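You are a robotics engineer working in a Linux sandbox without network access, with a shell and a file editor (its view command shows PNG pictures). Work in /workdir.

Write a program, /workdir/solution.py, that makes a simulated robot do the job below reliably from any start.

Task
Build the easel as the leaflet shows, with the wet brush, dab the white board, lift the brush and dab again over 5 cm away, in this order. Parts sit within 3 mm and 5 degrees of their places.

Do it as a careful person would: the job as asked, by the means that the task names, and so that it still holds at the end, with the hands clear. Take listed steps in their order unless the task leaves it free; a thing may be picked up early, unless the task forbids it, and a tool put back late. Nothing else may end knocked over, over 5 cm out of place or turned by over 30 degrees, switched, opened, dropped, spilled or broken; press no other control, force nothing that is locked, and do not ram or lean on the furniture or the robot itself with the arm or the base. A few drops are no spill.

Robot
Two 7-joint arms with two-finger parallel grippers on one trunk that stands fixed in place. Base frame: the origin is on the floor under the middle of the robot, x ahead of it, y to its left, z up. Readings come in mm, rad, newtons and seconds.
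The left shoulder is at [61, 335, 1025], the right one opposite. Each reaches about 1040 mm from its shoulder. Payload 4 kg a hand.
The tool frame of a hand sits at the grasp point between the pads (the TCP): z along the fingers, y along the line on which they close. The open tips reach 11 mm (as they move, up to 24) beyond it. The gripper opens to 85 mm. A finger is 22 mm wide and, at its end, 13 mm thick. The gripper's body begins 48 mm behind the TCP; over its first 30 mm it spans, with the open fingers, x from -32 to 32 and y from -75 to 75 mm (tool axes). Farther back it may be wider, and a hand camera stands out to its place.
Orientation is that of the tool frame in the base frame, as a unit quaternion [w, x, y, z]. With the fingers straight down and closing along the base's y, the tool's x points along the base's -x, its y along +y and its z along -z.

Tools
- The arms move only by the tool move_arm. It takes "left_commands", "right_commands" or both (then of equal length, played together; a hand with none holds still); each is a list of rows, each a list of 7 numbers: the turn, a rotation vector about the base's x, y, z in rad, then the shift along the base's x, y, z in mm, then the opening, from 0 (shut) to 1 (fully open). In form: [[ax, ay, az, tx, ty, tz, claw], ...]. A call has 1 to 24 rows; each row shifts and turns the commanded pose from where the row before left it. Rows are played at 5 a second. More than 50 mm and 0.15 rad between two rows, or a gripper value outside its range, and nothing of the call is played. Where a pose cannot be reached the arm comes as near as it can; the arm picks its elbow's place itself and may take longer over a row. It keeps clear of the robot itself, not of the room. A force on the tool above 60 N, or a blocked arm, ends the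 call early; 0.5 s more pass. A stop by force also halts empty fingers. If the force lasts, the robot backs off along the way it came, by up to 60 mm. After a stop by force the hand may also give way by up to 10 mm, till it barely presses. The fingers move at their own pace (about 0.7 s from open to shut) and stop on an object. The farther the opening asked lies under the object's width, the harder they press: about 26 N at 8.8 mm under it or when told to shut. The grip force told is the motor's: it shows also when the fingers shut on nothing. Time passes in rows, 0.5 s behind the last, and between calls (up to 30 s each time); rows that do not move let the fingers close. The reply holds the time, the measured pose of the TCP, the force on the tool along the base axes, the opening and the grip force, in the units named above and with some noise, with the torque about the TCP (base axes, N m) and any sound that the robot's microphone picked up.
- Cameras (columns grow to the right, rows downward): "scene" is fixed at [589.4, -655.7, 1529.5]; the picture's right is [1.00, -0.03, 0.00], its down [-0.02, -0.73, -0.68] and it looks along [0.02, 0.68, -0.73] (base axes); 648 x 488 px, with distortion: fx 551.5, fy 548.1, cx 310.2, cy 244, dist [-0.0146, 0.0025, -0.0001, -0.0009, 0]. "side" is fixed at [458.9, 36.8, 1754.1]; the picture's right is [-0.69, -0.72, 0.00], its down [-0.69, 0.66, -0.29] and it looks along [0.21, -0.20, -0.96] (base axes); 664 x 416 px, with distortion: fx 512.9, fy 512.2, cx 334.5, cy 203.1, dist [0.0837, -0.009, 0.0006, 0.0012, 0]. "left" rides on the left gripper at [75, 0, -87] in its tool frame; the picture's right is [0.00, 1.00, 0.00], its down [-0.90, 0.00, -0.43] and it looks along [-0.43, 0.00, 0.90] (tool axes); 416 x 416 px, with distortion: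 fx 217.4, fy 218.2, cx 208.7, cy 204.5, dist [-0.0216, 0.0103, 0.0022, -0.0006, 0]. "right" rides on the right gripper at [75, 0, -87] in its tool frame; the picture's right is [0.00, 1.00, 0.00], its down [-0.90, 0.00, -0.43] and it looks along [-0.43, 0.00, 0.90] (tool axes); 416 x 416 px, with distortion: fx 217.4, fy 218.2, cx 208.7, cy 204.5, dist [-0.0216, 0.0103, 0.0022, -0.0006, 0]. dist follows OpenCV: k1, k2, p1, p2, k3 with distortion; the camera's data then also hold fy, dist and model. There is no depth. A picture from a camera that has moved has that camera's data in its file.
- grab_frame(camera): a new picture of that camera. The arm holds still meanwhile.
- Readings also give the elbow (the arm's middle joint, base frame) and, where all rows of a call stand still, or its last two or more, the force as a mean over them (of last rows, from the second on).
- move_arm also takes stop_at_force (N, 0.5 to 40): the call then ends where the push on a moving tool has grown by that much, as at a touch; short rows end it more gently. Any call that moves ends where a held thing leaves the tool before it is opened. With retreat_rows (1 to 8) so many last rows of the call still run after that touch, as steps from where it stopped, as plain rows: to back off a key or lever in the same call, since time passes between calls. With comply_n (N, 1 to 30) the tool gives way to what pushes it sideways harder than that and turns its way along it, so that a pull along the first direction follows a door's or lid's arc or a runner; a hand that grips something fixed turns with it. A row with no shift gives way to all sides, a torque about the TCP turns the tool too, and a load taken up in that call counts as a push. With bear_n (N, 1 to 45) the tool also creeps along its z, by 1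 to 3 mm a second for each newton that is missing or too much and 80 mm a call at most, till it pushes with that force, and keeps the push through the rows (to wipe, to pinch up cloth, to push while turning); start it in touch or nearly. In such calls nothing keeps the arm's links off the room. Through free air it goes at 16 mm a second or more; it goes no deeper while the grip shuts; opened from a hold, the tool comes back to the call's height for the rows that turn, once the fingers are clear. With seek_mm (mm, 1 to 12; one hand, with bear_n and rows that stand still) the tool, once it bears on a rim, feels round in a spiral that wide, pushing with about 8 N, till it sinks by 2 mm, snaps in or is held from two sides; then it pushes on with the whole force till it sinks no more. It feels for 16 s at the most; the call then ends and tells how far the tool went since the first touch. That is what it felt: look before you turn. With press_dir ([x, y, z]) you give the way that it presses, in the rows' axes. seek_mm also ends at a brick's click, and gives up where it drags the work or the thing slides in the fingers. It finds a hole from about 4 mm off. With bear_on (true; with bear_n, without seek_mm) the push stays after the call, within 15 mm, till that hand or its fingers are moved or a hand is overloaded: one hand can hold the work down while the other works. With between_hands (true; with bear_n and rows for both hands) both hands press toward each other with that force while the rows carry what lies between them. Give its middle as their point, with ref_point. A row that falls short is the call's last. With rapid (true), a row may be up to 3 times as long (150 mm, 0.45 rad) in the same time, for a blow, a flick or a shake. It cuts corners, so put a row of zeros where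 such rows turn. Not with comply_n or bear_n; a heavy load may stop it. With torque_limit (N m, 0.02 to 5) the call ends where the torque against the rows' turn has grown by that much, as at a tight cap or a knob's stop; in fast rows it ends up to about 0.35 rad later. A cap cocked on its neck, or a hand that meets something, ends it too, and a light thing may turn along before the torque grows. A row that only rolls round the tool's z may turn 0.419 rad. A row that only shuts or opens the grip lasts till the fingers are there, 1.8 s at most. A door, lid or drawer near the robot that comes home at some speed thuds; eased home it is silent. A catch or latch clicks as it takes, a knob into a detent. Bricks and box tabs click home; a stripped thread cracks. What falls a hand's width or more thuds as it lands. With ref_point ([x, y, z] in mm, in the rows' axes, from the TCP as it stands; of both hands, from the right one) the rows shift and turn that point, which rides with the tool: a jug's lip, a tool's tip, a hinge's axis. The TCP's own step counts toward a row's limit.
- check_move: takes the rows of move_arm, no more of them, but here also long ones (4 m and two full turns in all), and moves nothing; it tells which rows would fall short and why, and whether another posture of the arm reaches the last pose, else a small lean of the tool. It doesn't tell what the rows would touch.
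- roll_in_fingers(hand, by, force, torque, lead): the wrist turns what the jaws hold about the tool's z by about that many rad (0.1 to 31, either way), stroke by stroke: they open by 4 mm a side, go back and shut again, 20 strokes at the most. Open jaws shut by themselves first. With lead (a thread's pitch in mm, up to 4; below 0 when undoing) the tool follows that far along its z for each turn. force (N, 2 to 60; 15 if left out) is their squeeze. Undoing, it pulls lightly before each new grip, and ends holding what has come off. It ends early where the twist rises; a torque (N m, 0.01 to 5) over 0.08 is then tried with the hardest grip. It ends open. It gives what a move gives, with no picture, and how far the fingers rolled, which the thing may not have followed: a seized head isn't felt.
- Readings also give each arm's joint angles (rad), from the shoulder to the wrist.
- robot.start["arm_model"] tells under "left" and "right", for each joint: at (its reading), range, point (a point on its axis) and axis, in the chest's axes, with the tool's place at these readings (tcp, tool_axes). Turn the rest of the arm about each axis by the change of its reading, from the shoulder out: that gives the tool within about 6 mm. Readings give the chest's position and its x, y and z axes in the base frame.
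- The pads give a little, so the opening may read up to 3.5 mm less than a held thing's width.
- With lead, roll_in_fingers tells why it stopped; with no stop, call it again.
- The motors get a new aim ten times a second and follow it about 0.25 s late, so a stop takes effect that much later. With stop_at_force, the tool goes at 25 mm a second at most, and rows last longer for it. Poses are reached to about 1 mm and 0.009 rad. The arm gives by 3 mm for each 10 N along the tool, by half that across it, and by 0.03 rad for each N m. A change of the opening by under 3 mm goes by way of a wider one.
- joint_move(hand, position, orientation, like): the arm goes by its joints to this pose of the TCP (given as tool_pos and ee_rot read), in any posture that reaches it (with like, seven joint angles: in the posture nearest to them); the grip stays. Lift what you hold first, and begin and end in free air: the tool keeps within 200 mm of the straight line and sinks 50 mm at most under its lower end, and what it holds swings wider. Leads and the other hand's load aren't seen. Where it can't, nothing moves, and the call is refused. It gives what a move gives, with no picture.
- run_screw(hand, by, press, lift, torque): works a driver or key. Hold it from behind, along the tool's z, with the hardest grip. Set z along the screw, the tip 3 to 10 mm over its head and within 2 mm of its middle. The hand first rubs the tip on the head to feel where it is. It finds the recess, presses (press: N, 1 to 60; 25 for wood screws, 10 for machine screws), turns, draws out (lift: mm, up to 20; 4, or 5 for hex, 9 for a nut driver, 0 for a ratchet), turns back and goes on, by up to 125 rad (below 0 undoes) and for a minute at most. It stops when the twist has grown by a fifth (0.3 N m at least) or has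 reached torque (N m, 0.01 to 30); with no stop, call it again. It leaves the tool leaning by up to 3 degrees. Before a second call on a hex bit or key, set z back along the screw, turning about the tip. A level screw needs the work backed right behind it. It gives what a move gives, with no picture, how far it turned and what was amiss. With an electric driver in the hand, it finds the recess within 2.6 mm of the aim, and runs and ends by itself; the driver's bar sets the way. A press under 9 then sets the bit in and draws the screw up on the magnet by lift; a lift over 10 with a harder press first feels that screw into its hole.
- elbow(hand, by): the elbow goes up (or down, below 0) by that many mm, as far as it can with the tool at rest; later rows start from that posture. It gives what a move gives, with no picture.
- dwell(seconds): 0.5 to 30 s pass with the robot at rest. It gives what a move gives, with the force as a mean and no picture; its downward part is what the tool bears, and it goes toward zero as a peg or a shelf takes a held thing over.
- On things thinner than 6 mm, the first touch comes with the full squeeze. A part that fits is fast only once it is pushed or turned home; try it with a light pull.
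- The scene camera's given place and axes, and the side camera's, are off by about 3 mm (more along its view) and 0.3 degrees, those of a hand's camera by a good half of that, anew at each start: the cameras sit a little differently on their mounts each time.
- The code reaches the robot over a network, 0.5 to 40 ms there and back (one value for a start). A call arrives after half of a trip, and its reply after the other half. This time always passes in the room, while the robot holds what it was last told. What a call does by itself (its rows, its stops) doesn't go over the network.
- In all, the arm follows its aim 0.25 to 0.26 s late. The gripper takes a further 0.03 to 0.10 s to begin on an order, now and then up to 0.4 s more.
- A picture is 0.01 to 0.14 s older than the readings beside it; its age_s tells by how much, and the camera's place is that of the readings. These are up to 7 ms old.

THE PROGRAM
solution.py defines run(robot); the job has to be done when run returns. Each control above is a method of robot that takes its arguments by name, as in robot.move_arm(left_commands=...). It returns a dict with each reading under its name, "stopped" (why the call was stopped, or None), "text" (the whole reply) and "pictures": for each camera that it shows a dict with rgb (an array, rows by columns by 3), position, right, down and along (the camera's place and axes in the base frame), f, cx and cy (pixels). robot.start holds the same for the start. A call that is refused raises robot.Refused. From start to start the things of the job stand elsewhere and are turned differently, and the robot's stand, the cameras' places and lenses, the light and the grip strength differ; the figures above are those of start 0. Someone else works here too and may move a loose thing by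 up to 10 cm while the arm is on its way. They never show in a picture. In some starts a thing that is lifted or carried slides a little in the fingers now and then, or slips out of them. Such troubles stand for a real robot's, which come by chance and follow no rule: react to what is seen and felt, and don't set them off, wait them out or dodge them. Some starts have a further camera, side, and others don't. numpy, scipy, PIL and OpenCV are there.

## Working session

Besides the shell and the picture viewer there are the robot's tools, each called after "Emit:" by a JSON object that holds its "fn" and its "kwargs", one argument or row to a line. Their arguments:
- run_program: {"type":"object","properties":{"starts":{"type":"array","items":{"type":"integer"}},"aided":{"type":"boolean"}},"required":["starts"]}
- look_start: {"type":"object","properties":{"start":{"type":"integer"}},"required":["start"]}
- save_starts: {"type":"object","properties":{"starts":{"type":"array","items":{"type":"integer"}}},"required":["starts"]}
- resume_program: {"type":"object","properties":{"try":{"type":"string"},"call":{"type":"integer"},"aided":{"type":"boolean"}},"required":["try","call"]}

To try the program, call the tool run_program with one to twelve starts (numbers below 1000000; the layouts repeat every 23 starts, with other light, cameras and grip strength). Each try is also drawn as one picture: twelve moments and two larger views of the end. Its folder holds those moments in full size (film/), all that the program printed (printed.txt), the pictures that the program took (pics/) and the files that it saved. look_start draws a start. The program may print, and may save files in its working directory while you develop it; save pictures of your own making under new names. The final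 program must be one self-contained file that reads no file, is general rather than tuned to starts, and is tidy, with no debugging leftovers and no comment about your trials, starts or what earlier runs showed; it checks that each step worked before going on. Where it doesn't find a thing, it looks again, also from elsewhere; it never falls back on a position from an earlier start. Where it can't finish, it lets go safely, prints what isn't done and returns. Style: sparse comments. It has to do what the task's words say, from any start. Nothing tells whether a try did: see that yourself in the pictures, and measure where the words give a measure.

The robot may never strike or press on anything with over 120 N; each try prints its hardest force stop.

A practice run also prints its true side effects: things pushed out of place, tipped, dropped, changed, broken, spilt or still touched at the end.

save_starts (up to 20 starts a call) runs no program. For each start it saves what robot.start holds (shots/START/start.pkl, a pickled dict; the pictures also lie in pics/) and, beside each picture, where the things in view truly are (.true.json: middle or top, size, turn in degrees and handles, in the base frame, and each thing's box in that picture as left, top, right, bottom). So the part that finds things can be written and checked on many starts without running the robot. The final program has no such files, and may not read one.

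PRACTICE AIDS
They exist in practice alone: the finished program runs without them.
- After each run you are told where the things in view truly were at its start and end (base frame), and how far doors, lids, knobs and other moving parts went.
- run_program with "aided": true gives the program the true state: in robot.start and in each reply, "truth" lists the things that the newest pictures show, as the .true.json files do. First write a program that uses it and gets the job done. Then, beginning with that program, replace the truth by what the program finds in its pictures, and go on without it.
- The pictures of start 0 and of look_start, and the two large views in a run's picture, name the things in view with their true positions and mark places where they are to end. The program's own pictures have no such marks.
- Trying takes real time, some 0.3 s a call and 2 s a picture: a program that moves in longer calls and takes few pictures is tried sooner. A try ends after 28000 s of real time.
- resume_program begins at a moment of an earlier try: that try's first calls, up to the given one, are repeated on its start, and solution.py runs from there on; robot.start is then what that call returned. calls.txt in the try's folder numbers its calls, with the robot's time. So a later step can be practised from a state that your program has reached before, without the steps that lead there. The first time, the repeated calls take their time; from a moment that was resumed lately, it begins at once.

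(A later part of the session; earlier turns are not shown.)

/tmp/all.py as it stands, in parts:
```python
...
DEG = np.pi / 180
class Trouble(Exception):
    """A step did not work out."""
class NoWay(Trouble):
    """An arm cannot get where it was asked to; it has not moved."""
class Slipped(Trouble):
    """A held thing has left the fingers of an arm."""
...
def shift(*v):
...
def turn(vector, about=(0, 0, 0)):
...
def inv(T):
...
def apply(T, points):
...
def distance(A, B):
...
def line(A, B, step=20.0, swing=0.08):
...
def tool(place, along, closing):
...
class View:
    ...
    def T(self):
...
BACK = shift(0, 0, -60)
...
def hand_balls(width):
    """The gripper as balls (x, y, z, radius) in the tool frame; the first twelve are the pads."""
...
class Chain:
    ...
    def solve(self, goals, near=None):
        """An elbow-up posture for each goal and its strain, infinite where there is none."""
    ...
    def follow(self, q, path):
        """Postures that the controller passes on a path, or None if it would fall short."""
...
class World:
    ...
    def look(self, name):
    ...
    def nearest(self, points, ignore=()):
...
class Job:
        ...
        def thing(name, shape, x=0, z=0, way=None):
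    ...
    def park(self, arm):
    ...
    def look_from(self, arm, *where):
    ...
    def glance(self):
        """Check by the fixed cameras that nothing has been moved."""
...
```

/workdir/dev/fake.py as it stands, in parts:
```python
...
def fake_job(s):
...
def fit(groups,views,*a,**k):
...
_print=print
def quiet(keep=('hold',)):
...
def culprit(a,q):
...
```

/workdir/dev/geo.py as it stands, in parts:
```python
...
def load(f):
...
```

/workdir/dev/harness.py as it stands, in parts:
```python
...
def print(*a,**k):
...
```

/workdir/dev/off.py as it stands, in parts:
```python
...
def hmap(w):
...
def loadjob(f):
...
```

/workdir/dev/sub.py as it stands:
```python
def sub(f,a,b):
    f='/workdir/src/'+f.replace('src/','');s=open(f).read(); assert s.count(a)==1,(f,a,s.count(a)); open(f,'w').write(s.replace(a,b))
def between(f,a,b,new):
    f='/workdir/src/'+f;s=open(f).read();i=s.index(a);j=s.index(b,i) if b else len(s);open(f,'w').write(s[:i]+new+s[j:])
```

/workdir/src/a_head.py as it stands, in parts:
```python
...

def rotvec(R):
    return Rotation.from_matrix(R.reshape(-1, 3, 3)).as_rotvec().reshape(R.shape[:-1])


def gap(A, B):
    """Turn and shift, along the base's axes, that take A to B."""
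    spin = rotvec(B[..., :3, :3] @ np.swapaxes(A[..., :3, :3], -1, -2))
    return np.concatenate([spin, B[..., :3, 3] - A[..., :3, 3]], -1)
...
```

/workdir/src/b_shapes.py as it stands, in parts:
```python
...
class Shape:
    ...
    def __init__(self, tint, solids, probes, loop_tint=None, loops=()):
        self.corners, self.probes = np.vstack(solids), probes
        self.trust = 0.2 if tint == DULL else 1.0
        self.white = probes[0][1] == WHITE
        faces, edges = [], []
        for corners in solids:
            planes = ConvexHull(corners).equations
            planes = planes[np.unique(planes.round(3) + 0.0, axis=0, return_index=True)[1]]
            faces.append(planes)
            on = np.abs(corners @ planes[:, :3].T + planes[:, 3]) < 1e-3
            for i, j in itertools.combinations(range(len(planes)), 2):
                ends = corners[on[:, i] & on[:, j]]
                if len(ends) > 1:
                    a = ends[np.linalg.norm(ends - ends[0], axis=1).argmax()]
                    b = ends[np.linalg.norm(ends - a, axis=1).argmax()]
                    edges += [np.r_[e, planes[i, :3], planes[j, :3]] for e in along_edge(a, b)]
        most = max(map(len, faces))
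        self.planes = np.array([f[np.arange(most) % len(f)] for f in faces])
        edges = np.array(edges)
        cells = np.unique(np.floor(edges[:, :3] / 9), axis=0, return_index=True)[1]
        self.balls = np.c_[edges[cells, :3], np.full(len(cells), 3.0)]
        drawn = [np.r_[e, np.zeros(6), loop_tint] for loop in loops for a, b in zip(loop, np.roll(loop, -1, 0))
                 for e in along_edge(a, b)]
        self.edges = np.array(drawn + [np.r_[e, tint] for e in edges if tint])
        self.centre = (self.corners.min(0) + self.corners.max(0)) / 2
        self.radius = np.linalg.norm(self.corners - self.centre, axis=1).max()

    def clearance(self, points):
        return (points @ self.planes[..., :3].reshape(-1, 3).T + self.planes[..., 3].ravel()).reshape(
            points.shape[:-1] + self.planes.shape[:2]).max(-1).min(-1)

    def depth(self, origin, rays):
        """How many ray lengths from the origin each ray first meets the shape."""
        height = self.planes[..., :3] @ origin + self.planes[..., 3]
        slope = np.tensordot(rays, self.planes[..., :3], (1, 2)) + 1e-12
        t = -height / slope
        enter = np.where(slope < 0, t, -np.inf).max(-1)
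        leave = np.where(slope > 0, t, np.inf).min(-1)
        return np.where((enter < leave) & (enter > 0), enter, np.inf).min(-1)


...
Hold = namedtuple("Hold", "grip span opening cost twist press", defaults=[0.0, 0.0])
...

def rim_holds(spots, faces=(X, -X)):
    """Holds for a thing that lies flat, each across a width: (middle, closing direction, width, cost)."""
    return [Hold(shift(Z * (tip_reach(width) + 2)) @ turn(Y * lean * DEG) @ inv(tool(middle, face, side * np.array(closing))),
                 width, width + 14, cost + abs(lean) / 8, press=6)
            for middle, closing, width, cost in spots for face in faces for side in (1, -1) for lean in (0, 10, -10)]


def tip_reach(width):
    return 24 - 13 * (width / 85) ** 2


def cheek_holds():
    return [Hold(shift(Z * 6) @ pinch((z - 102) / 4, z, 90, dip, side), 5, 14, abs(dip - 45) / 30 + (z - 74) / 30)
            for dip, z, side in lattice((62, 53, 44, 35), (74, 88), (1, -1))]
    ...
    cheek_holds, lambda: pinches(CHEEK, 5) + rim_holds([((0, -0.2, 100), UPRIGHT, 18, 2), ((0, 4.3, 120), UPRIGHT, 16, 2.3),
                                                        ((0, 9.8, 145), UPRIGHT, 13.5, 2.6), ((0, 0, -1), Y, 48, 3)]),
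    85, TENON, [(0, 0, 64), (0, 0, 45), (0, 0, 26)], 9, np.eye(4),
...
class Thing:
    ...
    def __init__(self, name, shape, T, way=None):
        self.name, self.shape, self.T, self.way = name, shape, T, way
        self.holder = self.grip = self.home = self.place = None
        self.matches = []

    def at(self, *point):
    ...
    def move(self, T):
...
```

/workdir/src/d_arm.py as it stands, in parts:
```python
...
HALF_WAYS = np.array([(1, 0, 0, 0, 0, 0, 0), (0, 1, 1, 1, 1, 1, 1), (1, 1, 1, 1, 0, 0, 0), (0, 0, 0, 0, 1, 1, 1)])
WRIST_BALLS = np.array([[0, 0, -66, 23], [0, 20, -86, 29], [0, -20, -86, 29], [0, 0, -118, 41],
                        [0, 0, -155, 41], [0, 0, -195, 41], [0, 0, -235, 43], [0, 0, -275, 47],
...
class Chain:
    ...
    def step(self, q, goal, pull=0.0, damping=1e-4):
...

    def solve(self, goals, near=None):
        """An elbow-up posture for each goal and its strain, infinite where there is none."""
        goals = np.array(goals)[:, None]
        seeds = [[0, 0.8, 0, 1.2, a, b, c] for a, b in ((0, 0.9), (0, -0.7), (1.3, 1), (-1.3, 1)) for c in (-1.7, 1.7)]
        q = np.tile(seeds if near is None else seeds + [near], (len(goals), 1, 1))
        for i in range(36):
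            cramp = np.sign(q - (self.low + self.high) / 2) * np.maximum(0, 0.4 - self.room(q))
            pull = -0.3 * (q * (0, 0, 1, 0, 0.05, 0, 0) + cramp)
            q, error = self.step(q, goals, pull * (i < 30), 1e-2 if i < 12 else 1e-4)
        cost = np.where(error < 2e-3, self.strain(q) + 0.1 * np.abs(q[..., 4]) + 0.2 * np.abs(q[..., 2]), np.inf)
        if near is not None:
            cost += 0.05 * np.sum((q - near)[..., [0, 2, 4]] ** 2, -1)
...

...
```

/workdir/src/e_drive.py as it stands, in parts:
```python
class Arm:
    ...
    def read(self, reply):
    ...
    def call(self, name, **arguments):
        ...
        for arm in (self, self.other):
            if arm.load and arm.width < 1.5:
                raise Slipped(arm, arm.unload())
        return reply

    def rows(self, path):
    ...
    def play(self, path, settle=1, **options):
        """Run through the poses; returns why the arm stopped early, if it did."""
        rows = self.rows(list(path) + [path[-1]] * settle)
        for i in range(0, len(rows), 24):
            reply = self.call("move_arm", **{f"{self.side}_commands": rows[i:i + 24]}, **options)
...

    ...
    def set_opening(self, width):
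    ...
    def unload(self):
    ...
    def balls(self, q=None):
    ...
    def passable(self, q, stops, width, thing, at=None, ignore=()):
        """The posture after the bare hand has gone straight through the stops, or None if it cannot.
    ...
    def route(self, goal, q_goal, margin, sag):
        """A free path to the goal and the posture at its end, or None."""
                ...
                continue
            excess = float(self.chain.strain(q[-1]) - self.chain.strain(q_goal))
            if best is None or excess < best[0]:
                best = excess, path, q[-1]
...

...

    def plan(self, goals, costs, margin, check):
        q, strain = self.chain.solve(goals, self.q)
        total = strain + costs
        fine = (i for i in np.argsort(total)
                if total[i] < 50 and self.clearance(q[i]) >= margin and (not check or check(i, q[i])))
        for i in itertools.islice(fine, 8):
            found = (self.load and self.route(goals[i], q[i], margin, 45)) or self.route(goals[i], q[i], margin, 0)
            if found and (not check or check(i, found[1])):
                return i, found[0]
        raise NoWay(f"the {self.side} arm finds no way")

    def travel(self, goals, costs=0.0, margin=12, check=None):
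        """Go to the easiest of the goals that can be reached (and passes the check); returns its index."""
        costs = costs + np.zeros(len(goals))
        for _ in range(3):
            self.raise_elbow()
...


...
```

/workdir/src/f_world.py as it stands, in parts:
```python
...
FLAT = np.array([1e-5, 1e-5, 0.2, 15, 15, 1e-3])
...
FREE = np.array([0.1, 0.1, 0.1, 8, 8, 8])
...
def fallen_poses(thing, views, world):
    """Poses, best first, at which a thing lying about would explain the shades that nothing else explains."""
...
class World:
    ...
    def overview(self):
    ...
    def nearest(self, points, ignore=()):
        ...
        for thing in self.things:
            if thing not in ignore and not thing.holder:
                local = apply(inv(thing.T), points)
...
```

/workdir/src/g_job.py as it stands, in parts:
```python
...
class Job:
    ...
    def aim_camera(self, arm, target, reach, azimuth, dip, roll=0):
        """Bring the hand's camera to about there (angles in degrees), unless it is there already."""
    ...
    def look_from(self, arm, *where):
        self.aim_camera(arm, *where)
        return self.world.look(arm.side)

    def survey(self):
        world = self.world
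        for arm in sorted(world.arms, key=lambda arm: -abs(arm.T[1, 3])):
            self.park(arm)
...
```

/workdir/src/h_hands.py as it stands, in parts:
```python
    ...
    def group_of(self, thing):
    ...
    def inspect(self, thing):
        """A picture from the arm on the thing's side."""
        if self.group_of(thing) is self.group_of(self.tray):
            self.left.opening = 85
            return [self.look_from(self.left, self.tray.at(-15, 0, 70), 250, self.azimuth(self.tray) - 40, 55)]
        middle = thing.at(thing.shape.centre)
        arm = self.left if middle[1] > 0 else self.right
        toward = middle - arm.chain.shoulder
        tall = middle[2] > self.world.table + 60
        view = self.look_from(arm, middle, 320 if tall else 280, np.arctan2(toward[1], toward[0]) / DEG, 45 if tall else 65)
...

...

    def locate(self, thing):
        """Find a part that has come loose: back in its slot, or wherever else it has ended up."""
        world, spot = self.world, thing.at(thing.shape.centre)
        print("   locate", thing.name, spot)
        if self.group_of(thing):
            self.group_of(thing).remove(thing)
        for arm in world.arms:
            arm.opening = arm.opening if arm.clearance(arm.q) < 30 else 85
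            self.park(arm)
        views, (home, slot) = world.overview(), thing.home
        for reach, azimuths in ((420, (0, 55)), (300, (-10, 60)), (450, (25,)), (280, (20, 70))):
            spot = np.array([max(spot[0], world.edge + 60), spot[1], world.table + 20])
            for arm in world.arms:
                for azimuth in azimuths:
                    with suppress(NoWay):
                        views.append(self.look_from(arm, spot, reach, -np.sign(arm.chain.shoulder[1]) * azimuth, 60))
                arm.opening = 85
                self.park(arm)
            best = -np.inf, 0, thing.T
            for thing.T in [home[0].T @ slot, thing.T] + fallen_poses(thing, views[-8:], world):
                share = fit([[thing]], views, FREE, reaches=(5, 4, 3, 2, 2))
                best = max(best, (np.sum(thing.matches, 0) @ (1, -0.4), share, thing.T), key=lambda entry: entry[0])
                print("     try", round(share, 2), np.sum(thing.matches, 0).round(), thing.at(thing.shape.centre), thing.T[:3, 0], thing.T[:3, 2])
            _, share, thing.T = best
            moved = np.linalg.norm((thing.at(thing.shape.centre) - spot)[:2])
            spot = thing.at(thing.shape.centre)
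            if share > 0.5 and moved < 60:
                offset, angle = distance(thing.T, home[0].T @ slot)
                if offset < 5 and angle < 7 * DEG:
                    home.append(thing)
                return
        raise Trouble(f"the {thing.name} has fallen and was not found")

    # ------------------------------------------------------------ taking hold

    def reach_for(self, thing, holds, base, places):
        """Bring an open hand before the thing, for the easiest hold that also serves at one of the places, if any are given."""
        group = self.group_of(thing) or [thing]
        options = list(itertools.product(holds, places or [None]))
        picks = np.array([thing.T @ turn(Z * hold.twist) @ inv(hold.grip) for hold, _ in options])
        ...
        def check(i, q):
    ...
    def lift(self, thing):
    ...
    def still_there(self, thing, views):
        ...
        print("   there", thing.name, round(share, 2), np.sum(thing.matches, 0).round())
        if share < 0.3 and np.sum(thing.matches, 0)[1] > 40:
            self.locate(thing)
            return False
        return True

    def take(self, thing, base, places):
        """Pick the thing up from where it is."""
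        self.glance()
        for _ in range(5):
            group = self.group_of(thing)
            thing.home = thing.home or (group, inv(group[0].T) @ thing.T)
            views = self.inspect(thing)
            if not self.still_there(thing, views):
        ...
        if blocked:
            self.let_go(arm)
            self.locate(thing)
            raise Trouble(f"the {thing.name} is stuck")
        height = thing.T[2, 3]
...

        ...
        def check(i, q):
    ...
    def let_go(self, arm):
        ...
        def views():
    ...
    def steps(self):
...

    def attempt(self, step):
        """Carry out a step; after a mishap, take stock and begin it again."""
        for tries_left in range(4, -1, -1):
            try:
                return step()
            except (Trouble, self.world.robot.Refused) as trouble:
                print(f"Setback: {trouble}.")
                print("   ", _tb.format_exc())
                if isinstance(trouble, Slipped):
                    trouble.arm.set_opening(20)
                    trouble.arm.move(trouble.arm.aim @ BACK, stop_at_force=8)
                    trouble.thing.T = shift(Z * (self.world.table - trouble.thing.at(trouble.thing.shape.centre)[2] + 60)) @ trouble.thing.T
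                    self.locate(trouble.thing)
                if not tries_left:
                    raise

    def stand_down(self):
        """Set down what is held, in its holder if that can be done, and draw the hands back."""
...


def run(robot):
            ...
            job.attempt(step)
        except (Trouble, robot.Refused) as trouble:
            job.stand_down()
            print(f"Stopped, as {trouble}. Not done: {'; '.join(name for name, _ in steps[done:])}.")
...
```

View /tmp/a.png

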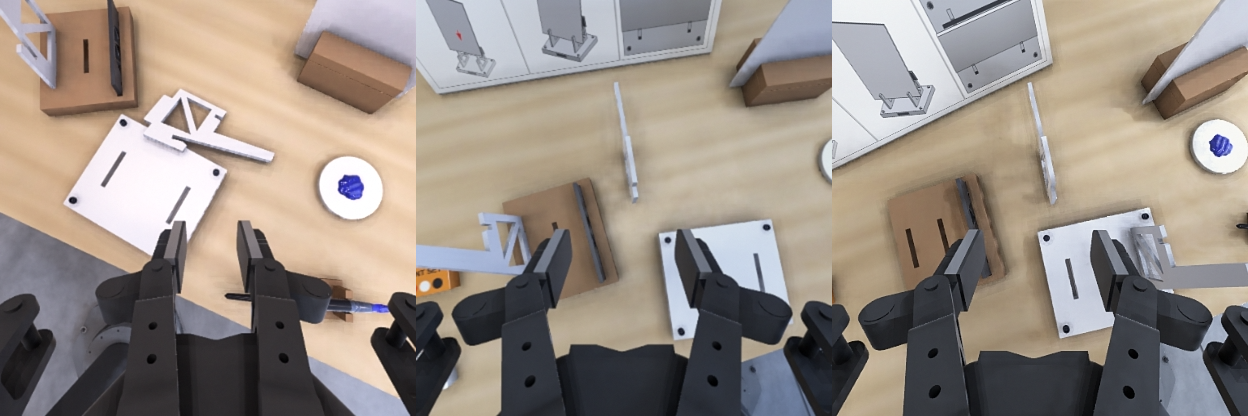

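```bash
cd /workdir; cat > /tmp/t.py <<'EOF'
exec(open('/workdir/dev/fake.py').read())
from collections import Counter
for run,k in(('036_start0/',0),('036_start4/',0),('036_start6/',1)):
    job=loadjob(run+'state_end.pkl');w=job.world;thing=job.cheeks[k];holds=thing.way.other_holds()
    print(run,len(holds),thing.T)
    for arm in w.arms:
        picks=np.array([thing.T@inv(h.grip) for h in holds]);q,s=arm.chain.solve(picks@BACK);C=Counter()
        for h,p,qq,ss in zip(holds,picks,q,s):
            kind='rim' if h.press else 'pinch'
            if not np.isfinite(ss): C[kind,'ik']+=1;continue
            arm.opening=h.opening
            if arm.clearance(qq)<8: C[kind,'back']+=1;continue
            P=arm.chain.follow(qq,line(p@BACK,p,10))
            if P is None: C[kind,'follow']+=1;continue
            c,r=arm.chain.balls(P,hand_balls(h.opening))
            a=(w.clearance(c,w.things,low=True)-r).min();b=(w.nearest(c,(thing,))-4*(r>15)-r).min();d=(thing.shape.clearance(apply(inv(thing.T),c))-r).min()
            C[kind,'table' if a<1 else 'others' if b<1 else 'self' if d<1 else 'ok']+=1
            if min(a,b,d)>1: print('  ',arm.side,kind,round(h.cost,1),ss.round(1),arm.passable(P[-1],[p,job.lift(thing)@p],h.span,thing) is not None,end=';')
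        print('\n',arm.side,dict(C))
EOF
python /tmp/t.py 2>&1 | cut -c1-600
```

```text
036_start0/ 260 [[ -0.24   0.97  -0.08 688.13]
 [  0.02  -0.08  -1.    21.2 ]
 [ -0.97  -0.24   0.   753.05]
 [  0.     0.     0.     1.  ]]

 left {('pinch', 'back'): 78, ('pinch', 'ik'): 134, ('rim', 'ik'): 48}

 right {('pinch', 'back'): 90, ('pinch', 'ik'): 122, ('rim', 'ik'): 48}
036_start4/ 260 [[ -0.14   0.01   0.99 724.66]
 [ -0.99   0.    -0.14 119.7 ]
 [ -0.    -1.     0.01 784.82]
 [  0.     0.     0.     1.  ]]

 left {('pinch', 'ik'): 146, ('pinch', 'back'): 59, ('pinch', 'self'): 6, ('pinch', 'others'): 1, ('rim', 'ik'): 46, ('rim', 'back'): 2}

 right {('pinch', 'ik'): 168, ('pinch', 'back'): 40, ('pinch', 'self'): 4, ('rim', 'ik'): 36, ('rim', 'back'): 12}
036_start6/ 260 [[ -0.19   0.     0.98 702.6 ]
 [ -0.98   0.    -0.19  61.11]
 [ -0.    -1.     0.   786.36]
 [  0.     0.     0.     1.  ]]

 left {('pinch', 'ik'): 146, ('pinch', 'back'): 59, ('pinch', 'self'): 6, ('pinch', 'table'): 1, ('rim', 'ik'): 46, ('rim', 'back'): 2}

 right {('pinch', 'ik'): 156, ('pinch', 'back'): 50, ('pinch', 'self'): 6, ('rim', 'ik'): 32, ('rim', 'back'): 16}
```

```bash
cd /workdir; cat > /tmp/t.py <<'EOF'
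exec(open('/workdir/dev/fake.py').read())
for run,k in(('036_start4/',0),):
    job=loadjob(run+'state_end.pkl');w=job.world;thing=job.cheeks[k];holds=thing.way.other_holds()
    for arm in w.arms[:1]:
        picks=np.array([thing.T@inv(h.grip) for h in holds]);q,s=arm.chain.solve(picks@BACK)
        for h,p,qq,ss in zip(holds,picks,q,s):
            if h.press or p[2,2]>-.3 or p[0,2]<0.2 or p[2,0]<0: continue
            arm.opening=h.opening
            print(p[:3,3].round(),p[:3,2],ss.round(1),culprit(arm,qq) if np.isfinite(ss) else '')
    cv2.imwrite('/tmp/a.png',hmap(w))
EOF
python /tmp/t.py 2>&1 | cut -c1-200
```

```text
[720. 120. 775.] [ 0.86 -0.12 -0.49] 0.1 22 (room 22 ball 19/59 tool [ -7. -19. -23.] near cross bar [ 34. -58.  61.])
[718. 121. 795.] [ 0.86 -0.12 -0.49] 0.1 7 (room 7 ball 20/59 tool [  7.  19. -23.] near cheek [ 19. -58. -75.])
[723. 120. 812.] [ 0.86 -0.12 -0.49] 0.1 6 (room 6 ball 21/59 tool [  7. -18. -23.] near cheek [-19. -75. -70.])
[731. 119. 827.] [ 0.86 -0.12 -0.49] 0.0 6 (room 6 ball 19/59 tool [ -7. -19. -23.] near cheek [-19. -77. -68.])
[825. 105. 792.] [ 0.86 -0.12 -0.49] 0.0 -15 (room -15 ball 35/59 tool [   0.    0. -118.] near cheek [  0. -96. -52.])
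[722. 120. 805.] [ 0.64 -0.09 -0.76] 0.1 6 (room 6 ball 19/59 tool [ -7. -19. -23.] near cheek [-19. -79. -61.])
[729. 119. 822.] [ 0.64 -0.09 -0.76] 0.1 7 (room 7 ball 0/59 tool [-5. 16. 17.] near cheek [ 17. -67. -27.])
[742. 117. 833.] [ 0.64 -0.09 -0.76] 0.1 10 (room 10 ball 1/59 tool [ -5. -17.  17.] near cheek [-17. -78. -14.])
[783. 111. 810.] [ 0.64 -0.09 -0.76] 0.0 3 (room 3 ball 25/59 tool [  9. -16. -46.] near cheek [ -16. -112.   -2.])
[814. 107. 800.] [ 0.64 -0.09 -0.76] 0.0 -11 (room -11 ball 34/59 tool [  0. -20. -86.] near cheek [ -20. -126.   -4.])
[842. 103. 792.] [ 0.64 -0.09 -0.76] 0.0 -19 (room -19 ball 35/59 tool [   0.    0. -118.] near cheek [   0. -143.    4.])
[735. 118. 828.] [ 0.34 -0.05 -0.94] 0.0 7 (room 7 ball 2/59 tool [ 5. 17. 17.] near cheek [ 17. -86.   1.])
[751. 116. 834.] [ 0.34 -0.05 -0.94] 0.0 7 (room 7 ball 0/59 tool [-5. 16. 17.] near cheek [ 17. -88.   7.])
[769. 113. 833.] [ 0.34 -0.05 -0.94] 0.0 8 (room 8 ball 22/59 tool [ -9.  16. -46.] near cheek [  16. -144.    1.])
[796. 109. 809.] [ 0.34 -0.05 -0.94] 0.0 6 (room 6 ball 21/59 tool [  7. -18. -23.] near cheek [ -19. -103.   50.])
[816. 106. 803.] [ 0.34 -0.05 -0.94] 0.0 -7 (room -7 ball 34/59 tool [ -0. -20. -86.] near cheek [ -20. -155.   42.])
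[836. 104. 798.] [ 0.34 -0.05 -0.94] 0.1 5 (room 5 ball 33/59 tool [  0.  20. -86.] near cheek [  20. -149.   62.])
[856. 101. 792.] [ 0.34 -0.05 -0.94] 0.4 8 (room 8 ball 41/59 tool [-44. -10. -92.] near cheek [ -10. -135.   39.])
```

```bash
cd /workdir; cat > /tmp/e.py <<'EOF'
exec(open('/workdir/dev/sub.py').read())
sub('b_shapes.py','''        edges = np.array(edges)
        cells''','''        low, high = (np.array([end(corners, 0) for corners in solids]) for end in (np.min, np.max))
        self.boxes = (low + high) / 2, (high - low) / 2
        edges = np.array(edges)
        cells''')
between('b_shapes.py','    def clearance(self, points):','    def depth','''    def clearance(self, points):
        """How far at least the points are from the shape; below zero inside it."""
        heights = points @ self.planes[..., :3].reshape(-1, 3).T + self.planes[..., 3].ravel()
        heights = heights.reshape(points.shape[:-1] + self.planes.shape[:2]).max(-1)
        beyond = np.maximum(np.abs(points[..., None, :] - self.boxes[0]) - self.boxes[1], 0)
        return np.where(heights < 0, heights, np.maximum(heights, np.sqrt(np.einsum("...i,...i", beyond, beyond)))).min(-1)

''')
between('b_shapes.py','def rim_holds','def tip_reach','''def rim_holds(spots, faces=(X, -X)):
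    """Holds for a thing that lies flat, each across a width: (middle, closing direction, width, cost).

    A leaning hand takes it with the corners of its pads.
    """
    return [Hold(shift(np.clip(-lean / 3, -8, 8), 0, tip_reach(width) + 2) @ turn(Y * lean * DEG)
                 @ inv(tool(middle, face, side * np.array(closing))),
                 width, width + 14, cost + abs(lean) / 10, press=7)
            for middle, closing, width, cost in spots for face in faces for side in (1, -1)
            for lean in (0, 12, -12, 24, -24, 36, -36)]


''')
sub('b_shapes.py','''((0, 0, -1), Y, 48, 3)]),''','''((0, 0, -1), Y, 48, 3),
                                                        ((0, 38, 47), Z, 70, 3)]),''')
sub('b_shapes.py','''        self.matches = []
''','''        self.matches, self.lost = [], False
''')
sub('d_arm.py','''    def solve(self, goals, near=None):''','''    def solve(self, goals, near=None, seeds=SEEDS):''')
sub('d_arm.py','''        seeds = [[0, 0.8, 0, 1.2, a, b, c] for a, b in ((0, 0.9), (0, -0.7), (1.3, 1), (-1.3, 1)) for c in (-1.7, 1.7)]
''','')
sub('d_arm.py','''WRIST_BALLS = ''','''SEEDS = [[0, 0.8, 0, 1.2, a, b, c] for a, b in ((0, 0.9), (0, -0.7), (1.3, 1), (-1.3, 1)) for c in (-1.7, 1.7)]
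WRIST_BALLS = ''')
between('e_drive.py','    def plan(self','    def travel','''    def plan(self, goals, costs, margin, check):
        """A goal's index and a path to it; the easiest postures come first, then those with the wrist set as it is."""
        easiest, kept = self.chain.solve(goals, self.q), self.chain.solve(goals, self.q, [])
        kept[1][np.abs(kept[0] - easiest[0]).max(1) < 1] = np.inf
        for q, strain in (easiest, kept):
            total = strain + costs
            fine = (i for i in np.argsort(total)
                    if total[i] < 50 and self.clearance(q[i]) >= margin and (not check or check(i, q[i])))
            for i in itertools.islice(fine, 8):
                found = (self.load and self.route(goals[i], q[i], margin, 45)) or self.route(goals[i], q[i], margin, 0)
                if found and (not check or check(i, found[1])):
                    return i, found[0]
        raise NoWay(f"the {self.side} arm finds no way")

''')
sub('e_drive.py','''        rows = self.rows(list(path) + [path[-1]] * settle)
''','''        path = [T for A, B in zip([self.aim, *path], path) for T in line(A, B, 48, 0.145)]
        rows = self.rows(path + path[-1:] * settle)
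''')
sub('e_drive.py','''            if arm.load and arm.width < 1.5:
                raise Slipped(arm, arm.unload())
''','''            if arm.load and arm.width < 1.5:
                arm.load.lost = True
                raise Slipped(arm, arm.unload())
''')
between('h_hands.py','    def locate(self','    # ------------------------------------------------------------ taking hold','''    def locate(self, thing):
        """Find a part that has come loose: back in its slot, or wherever else it has ended up."""
        world, spot = self.world, thing.at(thing.shape.centre)
        print("   locate", thing.name, spot)
        if self.group_of(thing):
            self.group_of(thing).remove(thing)
        for arm in world.arms:
            arm.opening = arm.opening if arm.clearance(arm.q) < 30 else 85
            self.park(arm)
        self.glance()
        views, (home, slot) = world.overview(), thing.home
        twins = [other for other in world.things if other.shape is thing.shape and other is not thing]
        for reach, azimuths in ((420, (0, 55)), (300, (-10, 60)), (450, (25,)), (280, (20, 70))):
            spot = np.array([max(spot[0], world.edge + 60), spot[1], world.table + 20])
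            for arm in world.arms:
                for azimuth in azimuths:
                    with suppress(NoWay):
                        views.append(self.look_from(arm, spot, reach, -np.sign(arm.chain.shoulder[1]) * azimuth, 60))
                arm.opening = 85
                self.park(arm)
            fit(self.groups, views, FLAT)
            best = -np.inf, 0, thing.T
            for thing.T in [home[0].T @ slot, thing.T] + fallen_poses(thing, views[-8:], world):
                share = fit([[thing]], views, FREE, reaches=(5, 4, 3, 2, 2))
                if all(distance(thing.T, other.T)[0] > 12 for other in twins):
                    best = max(best, (np.sum(thing.matches, 0) @ (1, -0.4), share, thing.T), key=lambda entry: entry[0])
                print("     try", round(share, 2), np.sum(thing.matches, 0).round(), thing.at(thing.shape.centre), thing.T[:3, 0], thing.T[:3, 2])
            _, share, thing.T = best
            moved = np.linalg.norm((thing.at(thing.shape.centre) - spot)[:2])
            spot = thing.at(thing.shape.centre)
            if share > (0.5 if moved < 60 else 0.75):
                offset, angle = distance(thing.T, home[0].T @ slot)
                if offset < 5 and angle < 7 * DEG:
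                    home.append(thing)
                thing.lost = False
                return
        raise Trouble(f"the {thing.name} has fallen and was not found")

''')
sub('h_hands.py','''        self.glance()
        for _ in range(5):
''','''        self.glance()
        for _ in range(5):
            if thing.lost:
                self.locate(thing)
''')
sub('h_hands.py','''        if share < 0.3 and np.sum(thing.matches, 0)[1] > 40:
            self.locate(thing)
            return False
        return True
''','''        thing.lost = share < 0.3 and np.sum(thing.matches, 0)[1] > 40
        return not thing.lost
''')
sub('h_hands.py','''            self.let_go(arm)
            self.locate(thing)
''','''            thing.lost = True
            self.let_go(arm)
''')
between('h_hands.py','    def attempt(self','    def stand_down','''    def attempt(self, step):
        """Carry out a step; after a mishap, begin it again from where things are."""
        for tries_left in range(5, -1, -1):
            try:
                return step()
            except Exception as trouble:
                print(f"Setback: {trouble}.")
                print("   ", _tb.format_exc())
                if isinstance(trouble, Slipped):
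                    arm, thing = trouble.arm, trouble.thing
                    thing.T = shift(Z * (self.world.table + 60 - thing.at(thing.shape.centre)[2])) @ thing.T
                    arm.set_opening(20)
                    arm.move(arm.aim @ BACK, stop_at_force=8)
                if not tries_left:
                    raise

''')
sub('h_hands.py','''        except (Trouble, robot.Refused) as trouble:
            job.stand_down()''','''        except Exception as trouble:
            job.stand_down()''')
sub('f_world.py','if thing not in ignore and not thing.holder:','if thing not in ignore and not thing.holder and not thing.lost:')
EOF
python /tmp/e.py
sed -i 's/^def undump(f): return _U(open(f,.rb.)).load()/Thing.lost=False\ndef undump(f): return _U(open(f,"rb")).load()/' dev/harness.py
cat > /tmp/t.py <<'EOF'
exec(open('/workdir/dev/fake.py').read())
from collections import Counter
for run,k in(('036_start0/',0),('036_start4/',0),('036_start6/',1)):
    job=loadjob(run+'state_end.pkl');w=job.world;thing=job.cheeks[k];holds=thing.way.other_holds()
    for arm in w.arms:
        picks=np.array([thing.T@inv(h.grip) for h in holds]);q,s=arm.chain.solve(picks@BACK);C=Counter()
        for h,p,qq,ss in zip(holds,picks,q,s):
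            kind='rim' if h.press else 'pinch'
            if not np.isfinite(ss): C[kind,'ik']+=1;continue
            arm.opening=h.opening
            if arm.clearance(qq)<8: C[kind,'back']+=1;continue
            P=arm.chain.follow(qq,line(p@BACK,p,10))
            if P is None: C[kind,'follow']+=1;continue
            c,r=arm.chain.balls(P,hand_balls(h.opening))
            a=(w.clearance(c,w.things,low=True)-r).min();b=(w.nearest(c,(thing,))-4*(r>15)-r).min();d=(thing.shape.clearance(apply(inv(thing.T),c))-r).min()
            C[kind,'table' if a<1 else 'others' if b<1 else 'self' if d<1 else 'ok']+=1
            if h.press: print('  ',arm.side,kind,h.span,round(h.cost,1),ss.round(1),np.round([a,b,d],1),p[:3,2],arm.passable(P[-1],[p,job.lift(thing)@p],h.span,thing) is not None)
        print(arm.side,dict(C))
EOF
python /tmp/t.py 2>&1 | cut -c1-300
```

```text
   left rim 18 4.4 4.1 [ 5.8  0.3 -5.9] [-0.17 -0.39 -0.91] True
   left rim 18 5.6 0.2 [ 2.5 -2.5 -9.2] [-0.12 -0.57 -0.82] True
   left rim 18 4.4 4.1 [ 5.8  0.3 -5.9] [-0.17 -0.39 -0.91] True
   left rim 18 5.6 0.2 [ 2.5 -2.5 -9.2] [-0.12 -0.57 -0.82] True
   left rim 16 5.9 0.3 [1.6 2.3 5.9] [-0.12 -0.57 -0.82] True
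   left rim 16 5.9 0.3 [1.6 2.3 5.9] [-0.12 -0.57 -0.82] True
   left rim 13.5 6.2 0.5 [ 0.5 12.7  5.9] [-0.12 -0.57 -0.82] True
   left rim 13.5 6.2 0.5 [ 0.5 12.7  5.9] [-0.12 -0.57 -0.82] True
   left rim 70 5.4 0.1 [ 7.5 25.  -3. ] [ 0.17 -0.01 -0.98] True
   left rim 70 6.6 0.0 [ 4.2 17.8 -5. ] [ 0.37 -0.03 -0.93] True
   left rim 70 5.4 0.2 [ 7.5 25.  -3. ] [ 0.17 -0.01 -0.98] True
   left rim 70 6.6 0.0 [ 4.2 17.8 -5. ] [ 0.37 -0.03 -0.93] True
left {('pinch', 'back'): 78, ('pinch', 'ik'): 134, ('rim', 'ik'): 126, ('rim', 'others'): 4, ('rim', 'ok'): 2, ('rim', 'table'): 2, ('rim', 'back'): 2, ('rim', 'self'): 4}
   right rim 18 5.6 2.9 [0.8 3.9 7.4] [-0.27  0.6  -0.75] True
   right rim 18 5.6 2.9 [-11.  -15.    7.4] [-0.27  0.6  -0.75] False
   right rim 16 5.9 3.9 [-0.1 13.8  7.4] [-0.27  0.6  -0.75] True
   right rim 16 5.9 4.0 [-3.8 -7.8  7.4] [-0.27  0.6  -0.75] False
   right rim 13.5 6.2 7.5 [-1.2  8.2  7.3] [-0.27  0.6  -0.75] True
   right rim 48 5.4 2.1 [ 2.4  2.8 -4.5] [-0.19  0.42 -0.89] True
   right rim 48 6.6 0.3 [-1.  -0.6 -8. ] [-0.15  0.6  -0.79] True
   right rim 48 5.4 2.1 [ 2.4  2.8 -4.5] [-0.19  0.42 -0.89] True
   right rim 48 6.6 0.3 [-1.  -0.6 -8. ] [-0.15  0.6  -0.79] True
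   right rim 70 5.4 0.0 [ 7.5 25.  -3. ] [ 0.17 -0.01 -0.98] True
   right rim 70 6.6 0.0 [ 4.2 17.8 -5. ] [ 0.37 -0.03 -0.93] True
   right rim 70 5.4 0.0 [ 7.5 25.  -3. ] [ 0.17 -0.01 -0.98] True
   right rim 70 6.6 0.0 [ 4.2 17.8 -5. ] [ 0.37 -0.03 -0.93] True
right {('pinch', 'back'): 90, ('pinch', 'ik'): 122, ('rim', 'ik'): 124, ('rim', 'table'): 7, ('rim', 'follow'): 1, ('rim', 'self'): 6, ('rim', 'back'): 2}
left {('pinch', 'ik'): 146, ('pinch', 'back'): 33, ('pinch', 'others'): 3, ('pinch', 'ok'): 28, ('pinch', 'self'): 2, ('rim', 'ik'): 120, ('rim', 'back'): 20}
   right rim 70 5.4 0.6 [ 1.5 18.5 -3. ] [ 0.13  0.9  -0.41] True
   right rim 70 6.6 0.4 [ 9.7 24.5 -5. ] [ 0.12  0.8  -0.59] True
   right rim 70 6.6 0.4 [-7.4 24.5 -5. ] [ 0.12  0.8  -0.59] True
right {('pinch', 'ik'): 168, ('pinch', 'back'): 23, ('pinch', 'others'): 2, ('pinch', 'ok'): 15, ('pinch', 'follow'): 4, ('rim', 'ik'): 106, ('rim', 'back'): 31, ('rim', 'self'): 2, ('rim', 'table'): 1}
left {('pinch', 'ik'): 146, ('pinch', 'back'): 33, ('pinch', 'others'): 2, ('pinch', 'ok'): 28, ('pinch', 'self'): 2, ('pinch', 'table'): 1, ('rim', 'ik'): 120, ('rim', 'back'): 20}
   right rim 70 6.6 0.2 [10.2 14.3 -5. ] [ 0.16  0.8  -0.59] True
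   right rim 70 6.6 0.2 [-7.2  3.  -5. ] [ 0.16  0.8  -0.59] True
right {('pinch', 'ik'): 156, ('pinch', 'back'): 29, ('pinch', 'others'): 2, ('pinch', 'ok'): 23, ('pinch', 'self'): 2, ('rim', 'ik'): 98, ('rim', 'back'): 40, ('rim', 'self'): 1, ('rim', 'table'): 1}
```

```bash
cd /workdir; sed -i 's/np.clip(-lean \/ 3, -8, 8)/np.clip(lean \/ 3, -8, 8)/; s/((0, 38, 47), Z, 70, 3)/((0, 39, 47), Z, 70, 3)/' src/b_shapes.py; python /tmp/t.py 2>&1 | head -24 | cut -c1-200; python dev/plan.py 10 18 2>&1 | tail
```

```text
   left rim 18 5.6 0.3 [11.   7.   5.1] [-0.12 -0.57 -0.82] True
   left rim 18 5.6 0.3 [11.   7.   5.1] [-0.12 -0.57 -0.82] True
   left rim 16 5.9 0.4 [10.1 10.2  6.9] [-0.12 -0.57 -0.82] True
   left rim 16 5.9 0.4 [10.1 10.2  6.9] [-0.12 -0.57 -0.82] True
   left rim 13.5 6.2 0.9 [ 8.9 26.6  6.8] [-0.12 -0.57 -0.82] True
   left rim 13.5 6.2 0.9 [ 8.9 26.6  6.8] [-0.12 -0.57 -0.82] True
   left rim 70 5.4 0.3 [10.  34.6  9.3] [ 0.17 -0.01 -0.98] True
   left rim 70 6.6 0.0 [ 9.9 27.8  6.9] [ 0.37 -0.03 -0.93] True
   left rim 70 5.4 0.5 [10.  34.6  9.3] [ 0.17 -0.01 -0.98] True
   left rim 70 6.6 0.0 [ 9.9 27.8  6.9] [ 0.37 -0.03 -0.93] True
left {('pinch', 'back'): 78, ('pinch', 'ik'): 134, ('rim', 'ik'): 128, ('rim', 'ok'): 10, ('rim', 'back'): 2}
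   right rim 18 5.6 3.2 [10.6  7.7  6.8] [-0.27  0.6  -0.75] True
   right rim 18 5.6 3.2 [-0.8 -4.8  6.8] [-0.27  0.6  -0.75] True
   right rim 16 5.9 4.3 [ 9.7 12.6  6.9] [-0.27  0.6  -0.75] True
   right rim 16 5.9 4.3 [-1.  -5.   6.9] [-0.27  0.6  -0.75] True
   right rim 48 5.4 5.0 [8.7 9.1 7.3] [-0.19  0.42 -0.89] True
   right rim 48 6.6 0.3 [8.1 8.5 5.2] [-0.15  0.6  -0.79] True
   right rim 48 5.4 5.0 [8.7 9.1 7.3] [-0.19  0.42 -0.89] True
   right rim 48 6.6 0.3 [8.1 8.5 5.2] [-0.15  0.6  -0.79] True
   right rim 70 5.4 0.0 [10.  34.6  9.3] [ 0.17 -0.01 -0.98] True
   right rim 70 6.6 0.0 [ 9.9 27.8  6.9] [ 0.37 -0.03 -0.93] True
   right rim 70 5.4 0.0 [10.  34.6  9.3] [ 0.17 -0.01 -0.98] True
   right rim 70 6.6 0.0 [ 9.9 27.8  6.9] [ 0.37 -0.03 -0.93] True
right {('pinch', 'back'): 90, ('pinch', 'ik'): 122, ('rim', 'ik'): 128, ('rim', 'ok'): 10, ('rim', 'table'): 2}
10 foot:23s/0 l c0:14s/59 l c1:3s/44 l bar:38s/84 r board:24s/47 d0:8s/49 d1:1s/20 r back:3s/47 check:3s/0 153 1437
  here 24 (room 91 ball 3/59 tool [  5. -49.   4.] near cheek [-16. -96. 153.]) [ 1.96  1.08  1.36  2.15 -1.09  0.21 -0.17] 
  goal -2 (room 193 ball 0/59 tool [-5. 50.  4.] near brush [-49.   5. 187.]) [ 0.39  0.47  0.03  2.05 -1.13 -0.48  0.71] strain 1.2 check None
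  ways [22, 57] -25/-30 -2/-2 -2/-2 -2/-2 -2/-2 -2/-2 -2/-2 -2/-2 -2/-2 -2/-2 
18 foot:12s/0 l c0:14s/53 l c1:10s/44 l bar:44s/48 FAIL the right arm finds no way install>get>take>inspect>look_from>aim_camera>travel>plan 73 751
```

```bash
cd /workdir; cat > /tmp/e.py <<'EOF'
exec(open('/workdir/dev/sub.py').read())
sub('g_job.py','''        self.aim_camera(arm, *where)
        return self.world.look(arm.side)''','''        try:
            self.aim_camera(arm, *where)
        except NoWay:
            self.park(arm.other)
            self.aim_camera(arm, *where)
        return self.world.look(arm.side)''')
sub('e_drive.py','''            excess = float(self.chain.strain(q[-1]) - self.chain.strain(q_goal))
''','''            flipped = abs(q[-1, 4]) > abs(q_goal[4]) + 1 and abs(q[-1, 5]) > 0.6
            excess = float(self.chain.strain(q[-1]) - self.chain.strain(q_goal)) + flipped
''')
EOF
python /tmp/e.py; python dev/plan.py 10 > /tmp/o1 2>&1 & python dev/plan.py 18 2>&1 | tail; wait; cat /tmp/o1
```

```text
18 foot:13s/0 l c0:16s/53 l c1:11s/44 l bar:53s/48 r board:87s/51 d0:12s/51 d1:0s/20 r back:4s/40 check:9s/0 131 1281
10 foot:62s/0 l c0:20s/59 l c1:3s/45 l bar:43s/84 r board:32s/47 d0:13s/49 d1:1s/20 r back:4s/47 check:10s/0 159 1549
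```

```bash
cd /workdir; cat > /tmp/t.py <<'EOF'
exec(open('/workdir/dev/fake.py').read());quiet(('hold',))
import cProfile,pstats
job=fake_job(10);w=job.world
_plan=Arm.plan
def plan(a,goals,*x,**k):
    t0=time.time();q0=a.q.copy()
    try: i,p=_plan(a,goals,*x,**k)
    except NoWay as e: _print('  noway',a.side,a.load and a.load.name,round(time.time()-t0));raise
    _print('  go',a.side,a.load and a.load.name,traceback.extract_stack()[-3].name,len(p),round(time.time()-t0),a.chain.follow(q0,p)[-1],goals[i][:3,3].round(),goals[i][:3,2])
    return i,p
Arm.plan=plan
for a in w.arms: job.park(a)
pr=cProfile.Profile();pr.enable()
for n,f in job.steps()[1:5]: _print(n);f()
pr.disable();pstats.Stats(pr).sort_stats('tottime').print_stats(12)
EOF
python /tmp/t.py 2>&1 | cut -c1-170 | sed -n '/first cheek/,$p'
```

```text
fit the first cheek
  go left None aim_camera 12 1 [ 0.16  0.82  0.93  1.77  1.7  -1.43 -0.82] [609. 337. 900.] [ 0.38 -0.57 -0.73]
  go left None reach_for 6 0 [ 0.32  0.64  0.44  2.13  0.8  -0.57 -0.69] [641. 264. 866.] [ 0.69 -0.2  -0.69]
   hold cheek left 8 0.3 0.0 5 [ 0.32  0.64  0.44  2.13  0.8  -0.57 -0.69]
  go right None aim_camera 14 5 [-0.53  0.99 -0.49  1.94 -1.28  0.74  2.74] [ 542. -145.  845.] [ 0.23  0.86 -0.45]
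  go left cheek bring 20 9 [ 1.35  0.74  0.81  1.97  0.4  -0.07 -1.11] [565. -11. 888.] [ 0.71 -0.12 -0.69]
fit the second cheek
  go left None aim_camera 11 0 [ 0.11  0.78  0.83  1.77  1.74 -1.36 -0.83] [609. 337. 900.] [ 0.38 -0.57 -0.73]
  go right None park 14 0 [-0.26  0.28  0.21  1.49 -0.06  1.38  0.47] [ 450. -500. 1060.] [-0. -0. -1.]
  go left None reach_for 6 0 [ 0.45  0.63  0.45  2.16  0.66 -0.54 -0.64] [630. 223. 866.] [ 0.69 -0.2  -0.69]
   hold cheek left 8 0.3 0.0 5 [ 0.45  0.63  0.45  2.16  0.66 -0.54 -0.64]
  go right None aim_camera 24 1 [-0.27  0.98 -0.58  2.23  0.74 -0.74  0.38] [524. -42. 845.] [ 0.45  0.77 -0.45]
  go left cheek bring 5 0 [ 1.11  0.64  0.71  2.12  0.2  -0.24 -0.71] [581.  78. 888.] [ 0.71 -0.12 -0.69]
fit the cross bar
  go left None aim_camera 8 0 [-0.07  0.7   0.51  1.76  1.87 -1.16 -0.88] [609. 337. 900.] [ 0.38 -0.57 -0.73]
  go right None park 15 0 [-1.18  0.59 -1.33  1.45  0.57  1.53 -0.13] [ 450. -500. 1060.] [-0. -0. -1.]
  go left None reach_for 9 3 [ 0.61  1.06  0.9   1.03  2.37 -1.36 -2.71] [670. 168. 848.] [ 0. -0. -1.]
   hold cross bar left 1 0.4 0.0 5 [ 0.61  1.06  0.9   1.03  2.37 -1.36 -2.71]
  go right None aim_camera 31 6 [ 1.93  1.16  1.14  2.12 -1.01 -0.11 -0.38] [469.  26. 873.] [ 0.89  0.   -0.45]
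  go left cross bar bring 58 30 [ 0.91  1.02  1.04  1.05  2.3  -1.41 -1.45] [616.  26. 891.] [ 0.05 -0.01 -1.  ]
         16395702 function calls (16394963 primitive calls) in 133.566 seconds

   Ordered by: internal time
   List reduced from 405 to 12 due to restriction <12>

   ncalls  tottime  percall  cumtime  percall filename:lineno(function)
    67154   17.488    0.000   18.352    0.000 /tmp/all.py:612(forward)
   500751   15.765    0.000   15.765    0.000 {method 'reduce' of 'numpy.ufunc' objects}
    36556    7.633    0.000   15.602    0.000 /tmp/all.py:182(clearance)
    54507    7.193    0.000   21.573    0.000 /tmp/all.py:82(rotvec)
     4316    6.829    0.002   38.772    0.009 /tmp/all.py:1112(nearest)
     3345    6.654    0.002    6.654    0.002 {built-in method scipy.spatial._distance_pybind.cdist_euclidean}
    52999    6.425    0.000   59.877    0.001 /tmp/all.py:626(step)
    38591    5.806    0.000    5.846    0.000 /tmp/all.py:74(apply)
     3345    2.601    0.001   48.643    0.015 /tmp/all.py:776(clearance)
```

```bash
cd /workdir; cat > /tmp/e.py <<'EOF'
exec(open('/workdir/dev/sub.py').read())
sub('e_drive.py','''            flipped = abs(q[-1, 4]) > abs(q_goal[4]) + 1 and abs(q[-1, 5]) > 0.6
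            excess = float(self.chain.strain(q[-1]) - self.chain.strain(q_goal)) + flipped
''','''            excess = float(self.chain.strain(q[-1]) - self.chain.strain(q_goal))
''')
sub('h_hands.py','''        if self.group_of(thing) is self.group_of(self.tray):
            self.left.opening = 85
''','''        if thing in self.cheeks and self.group_of(thing) is self.group_of(self.tray):
            self.left.opening = 85
''')
sub('h_hands.py','''        toward = middle - arm.chain.shoulder
''','''        arm.opening, toward = 85, middle - arm.chain.shoulder
''')
sub('a_head.py','''def rotvec(R):
    return Rotation.from_matrix(R.reshape(-1, 3, 3)).as_rotvec().reshape(R.shape[:-1])
''','''def rotvec(R):
    sine = (R[..., (2, 0, 1), (1, 2, 0)] - R[..., (1, 2, 0), (2, 0, 1)]) / 2
    angle = np.arctan2(np.linalg.norm(sine, axis=-1), (np.trace(R, axis1=-2, axis2=-1) - 1) / 2)
    if angle.max(initial=0) > 3.1:
        return Rotation.from_matrix(R.reshape(-1, 3, 3)).as_rotvec().reshape(R.shape[:-1])
    return sine / np.sinc(angle / np.pi)[..., None]
''')
EOF
python /tmp/e.py; cat dev/all.sh; (bash dev/all.sh dev/plan.py > /tmp/plan.txt 2>&1 &) ; cat > dev/d1.py <<'EOF'
SEED=0;SHORT=True
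CASES=[('c0',(.2,.7)),('c0',(1,1)),('c1',(.2,.7)),('c1',(1,1))]
EOF
dev/mk.sh "dev/drop.py dev/d1.py"
cat > dev/q.sh <<'EOF'
#!/bin/bash
# q.sh RUN FROM_PATTERN : short debug log
sed -n "/$2/,\$p" /workdir/runs/$1*/debug.txt | grep -v "^  File\|^    [a-z~^]\|^   *[~^]\|^$\|Traceback\|During\|<run_path\|slot \|stayed\|^ \[\|approach\|there \|above\|   down" | cut -c1-${W:-130} | sed 's/\[np.float.*//' | awk '/try/{n++; if(n>'${T:-3}') next} !/try/{n=0} {print}' | head -${N:-40}
EOF
chmod +x dev/q.sh
```

```text
export OMP_NUM_THREADS=1 OPENBLAS_NUM_THREADS=1; f=$1; shift; A=("$@"); [ ${#A[@]} = 0 ] && A=($(seq 0 22)); h=$(( (${#A[@]}+1)/2 ))
(python $f ${A[@]:0:$h} > /tmp/o1 2>&1 & sleep 1; python $f ${A[@]:$h} > /tmp/o2 2>&1; wait); cat /tmp/o1 /tmp/o2
```

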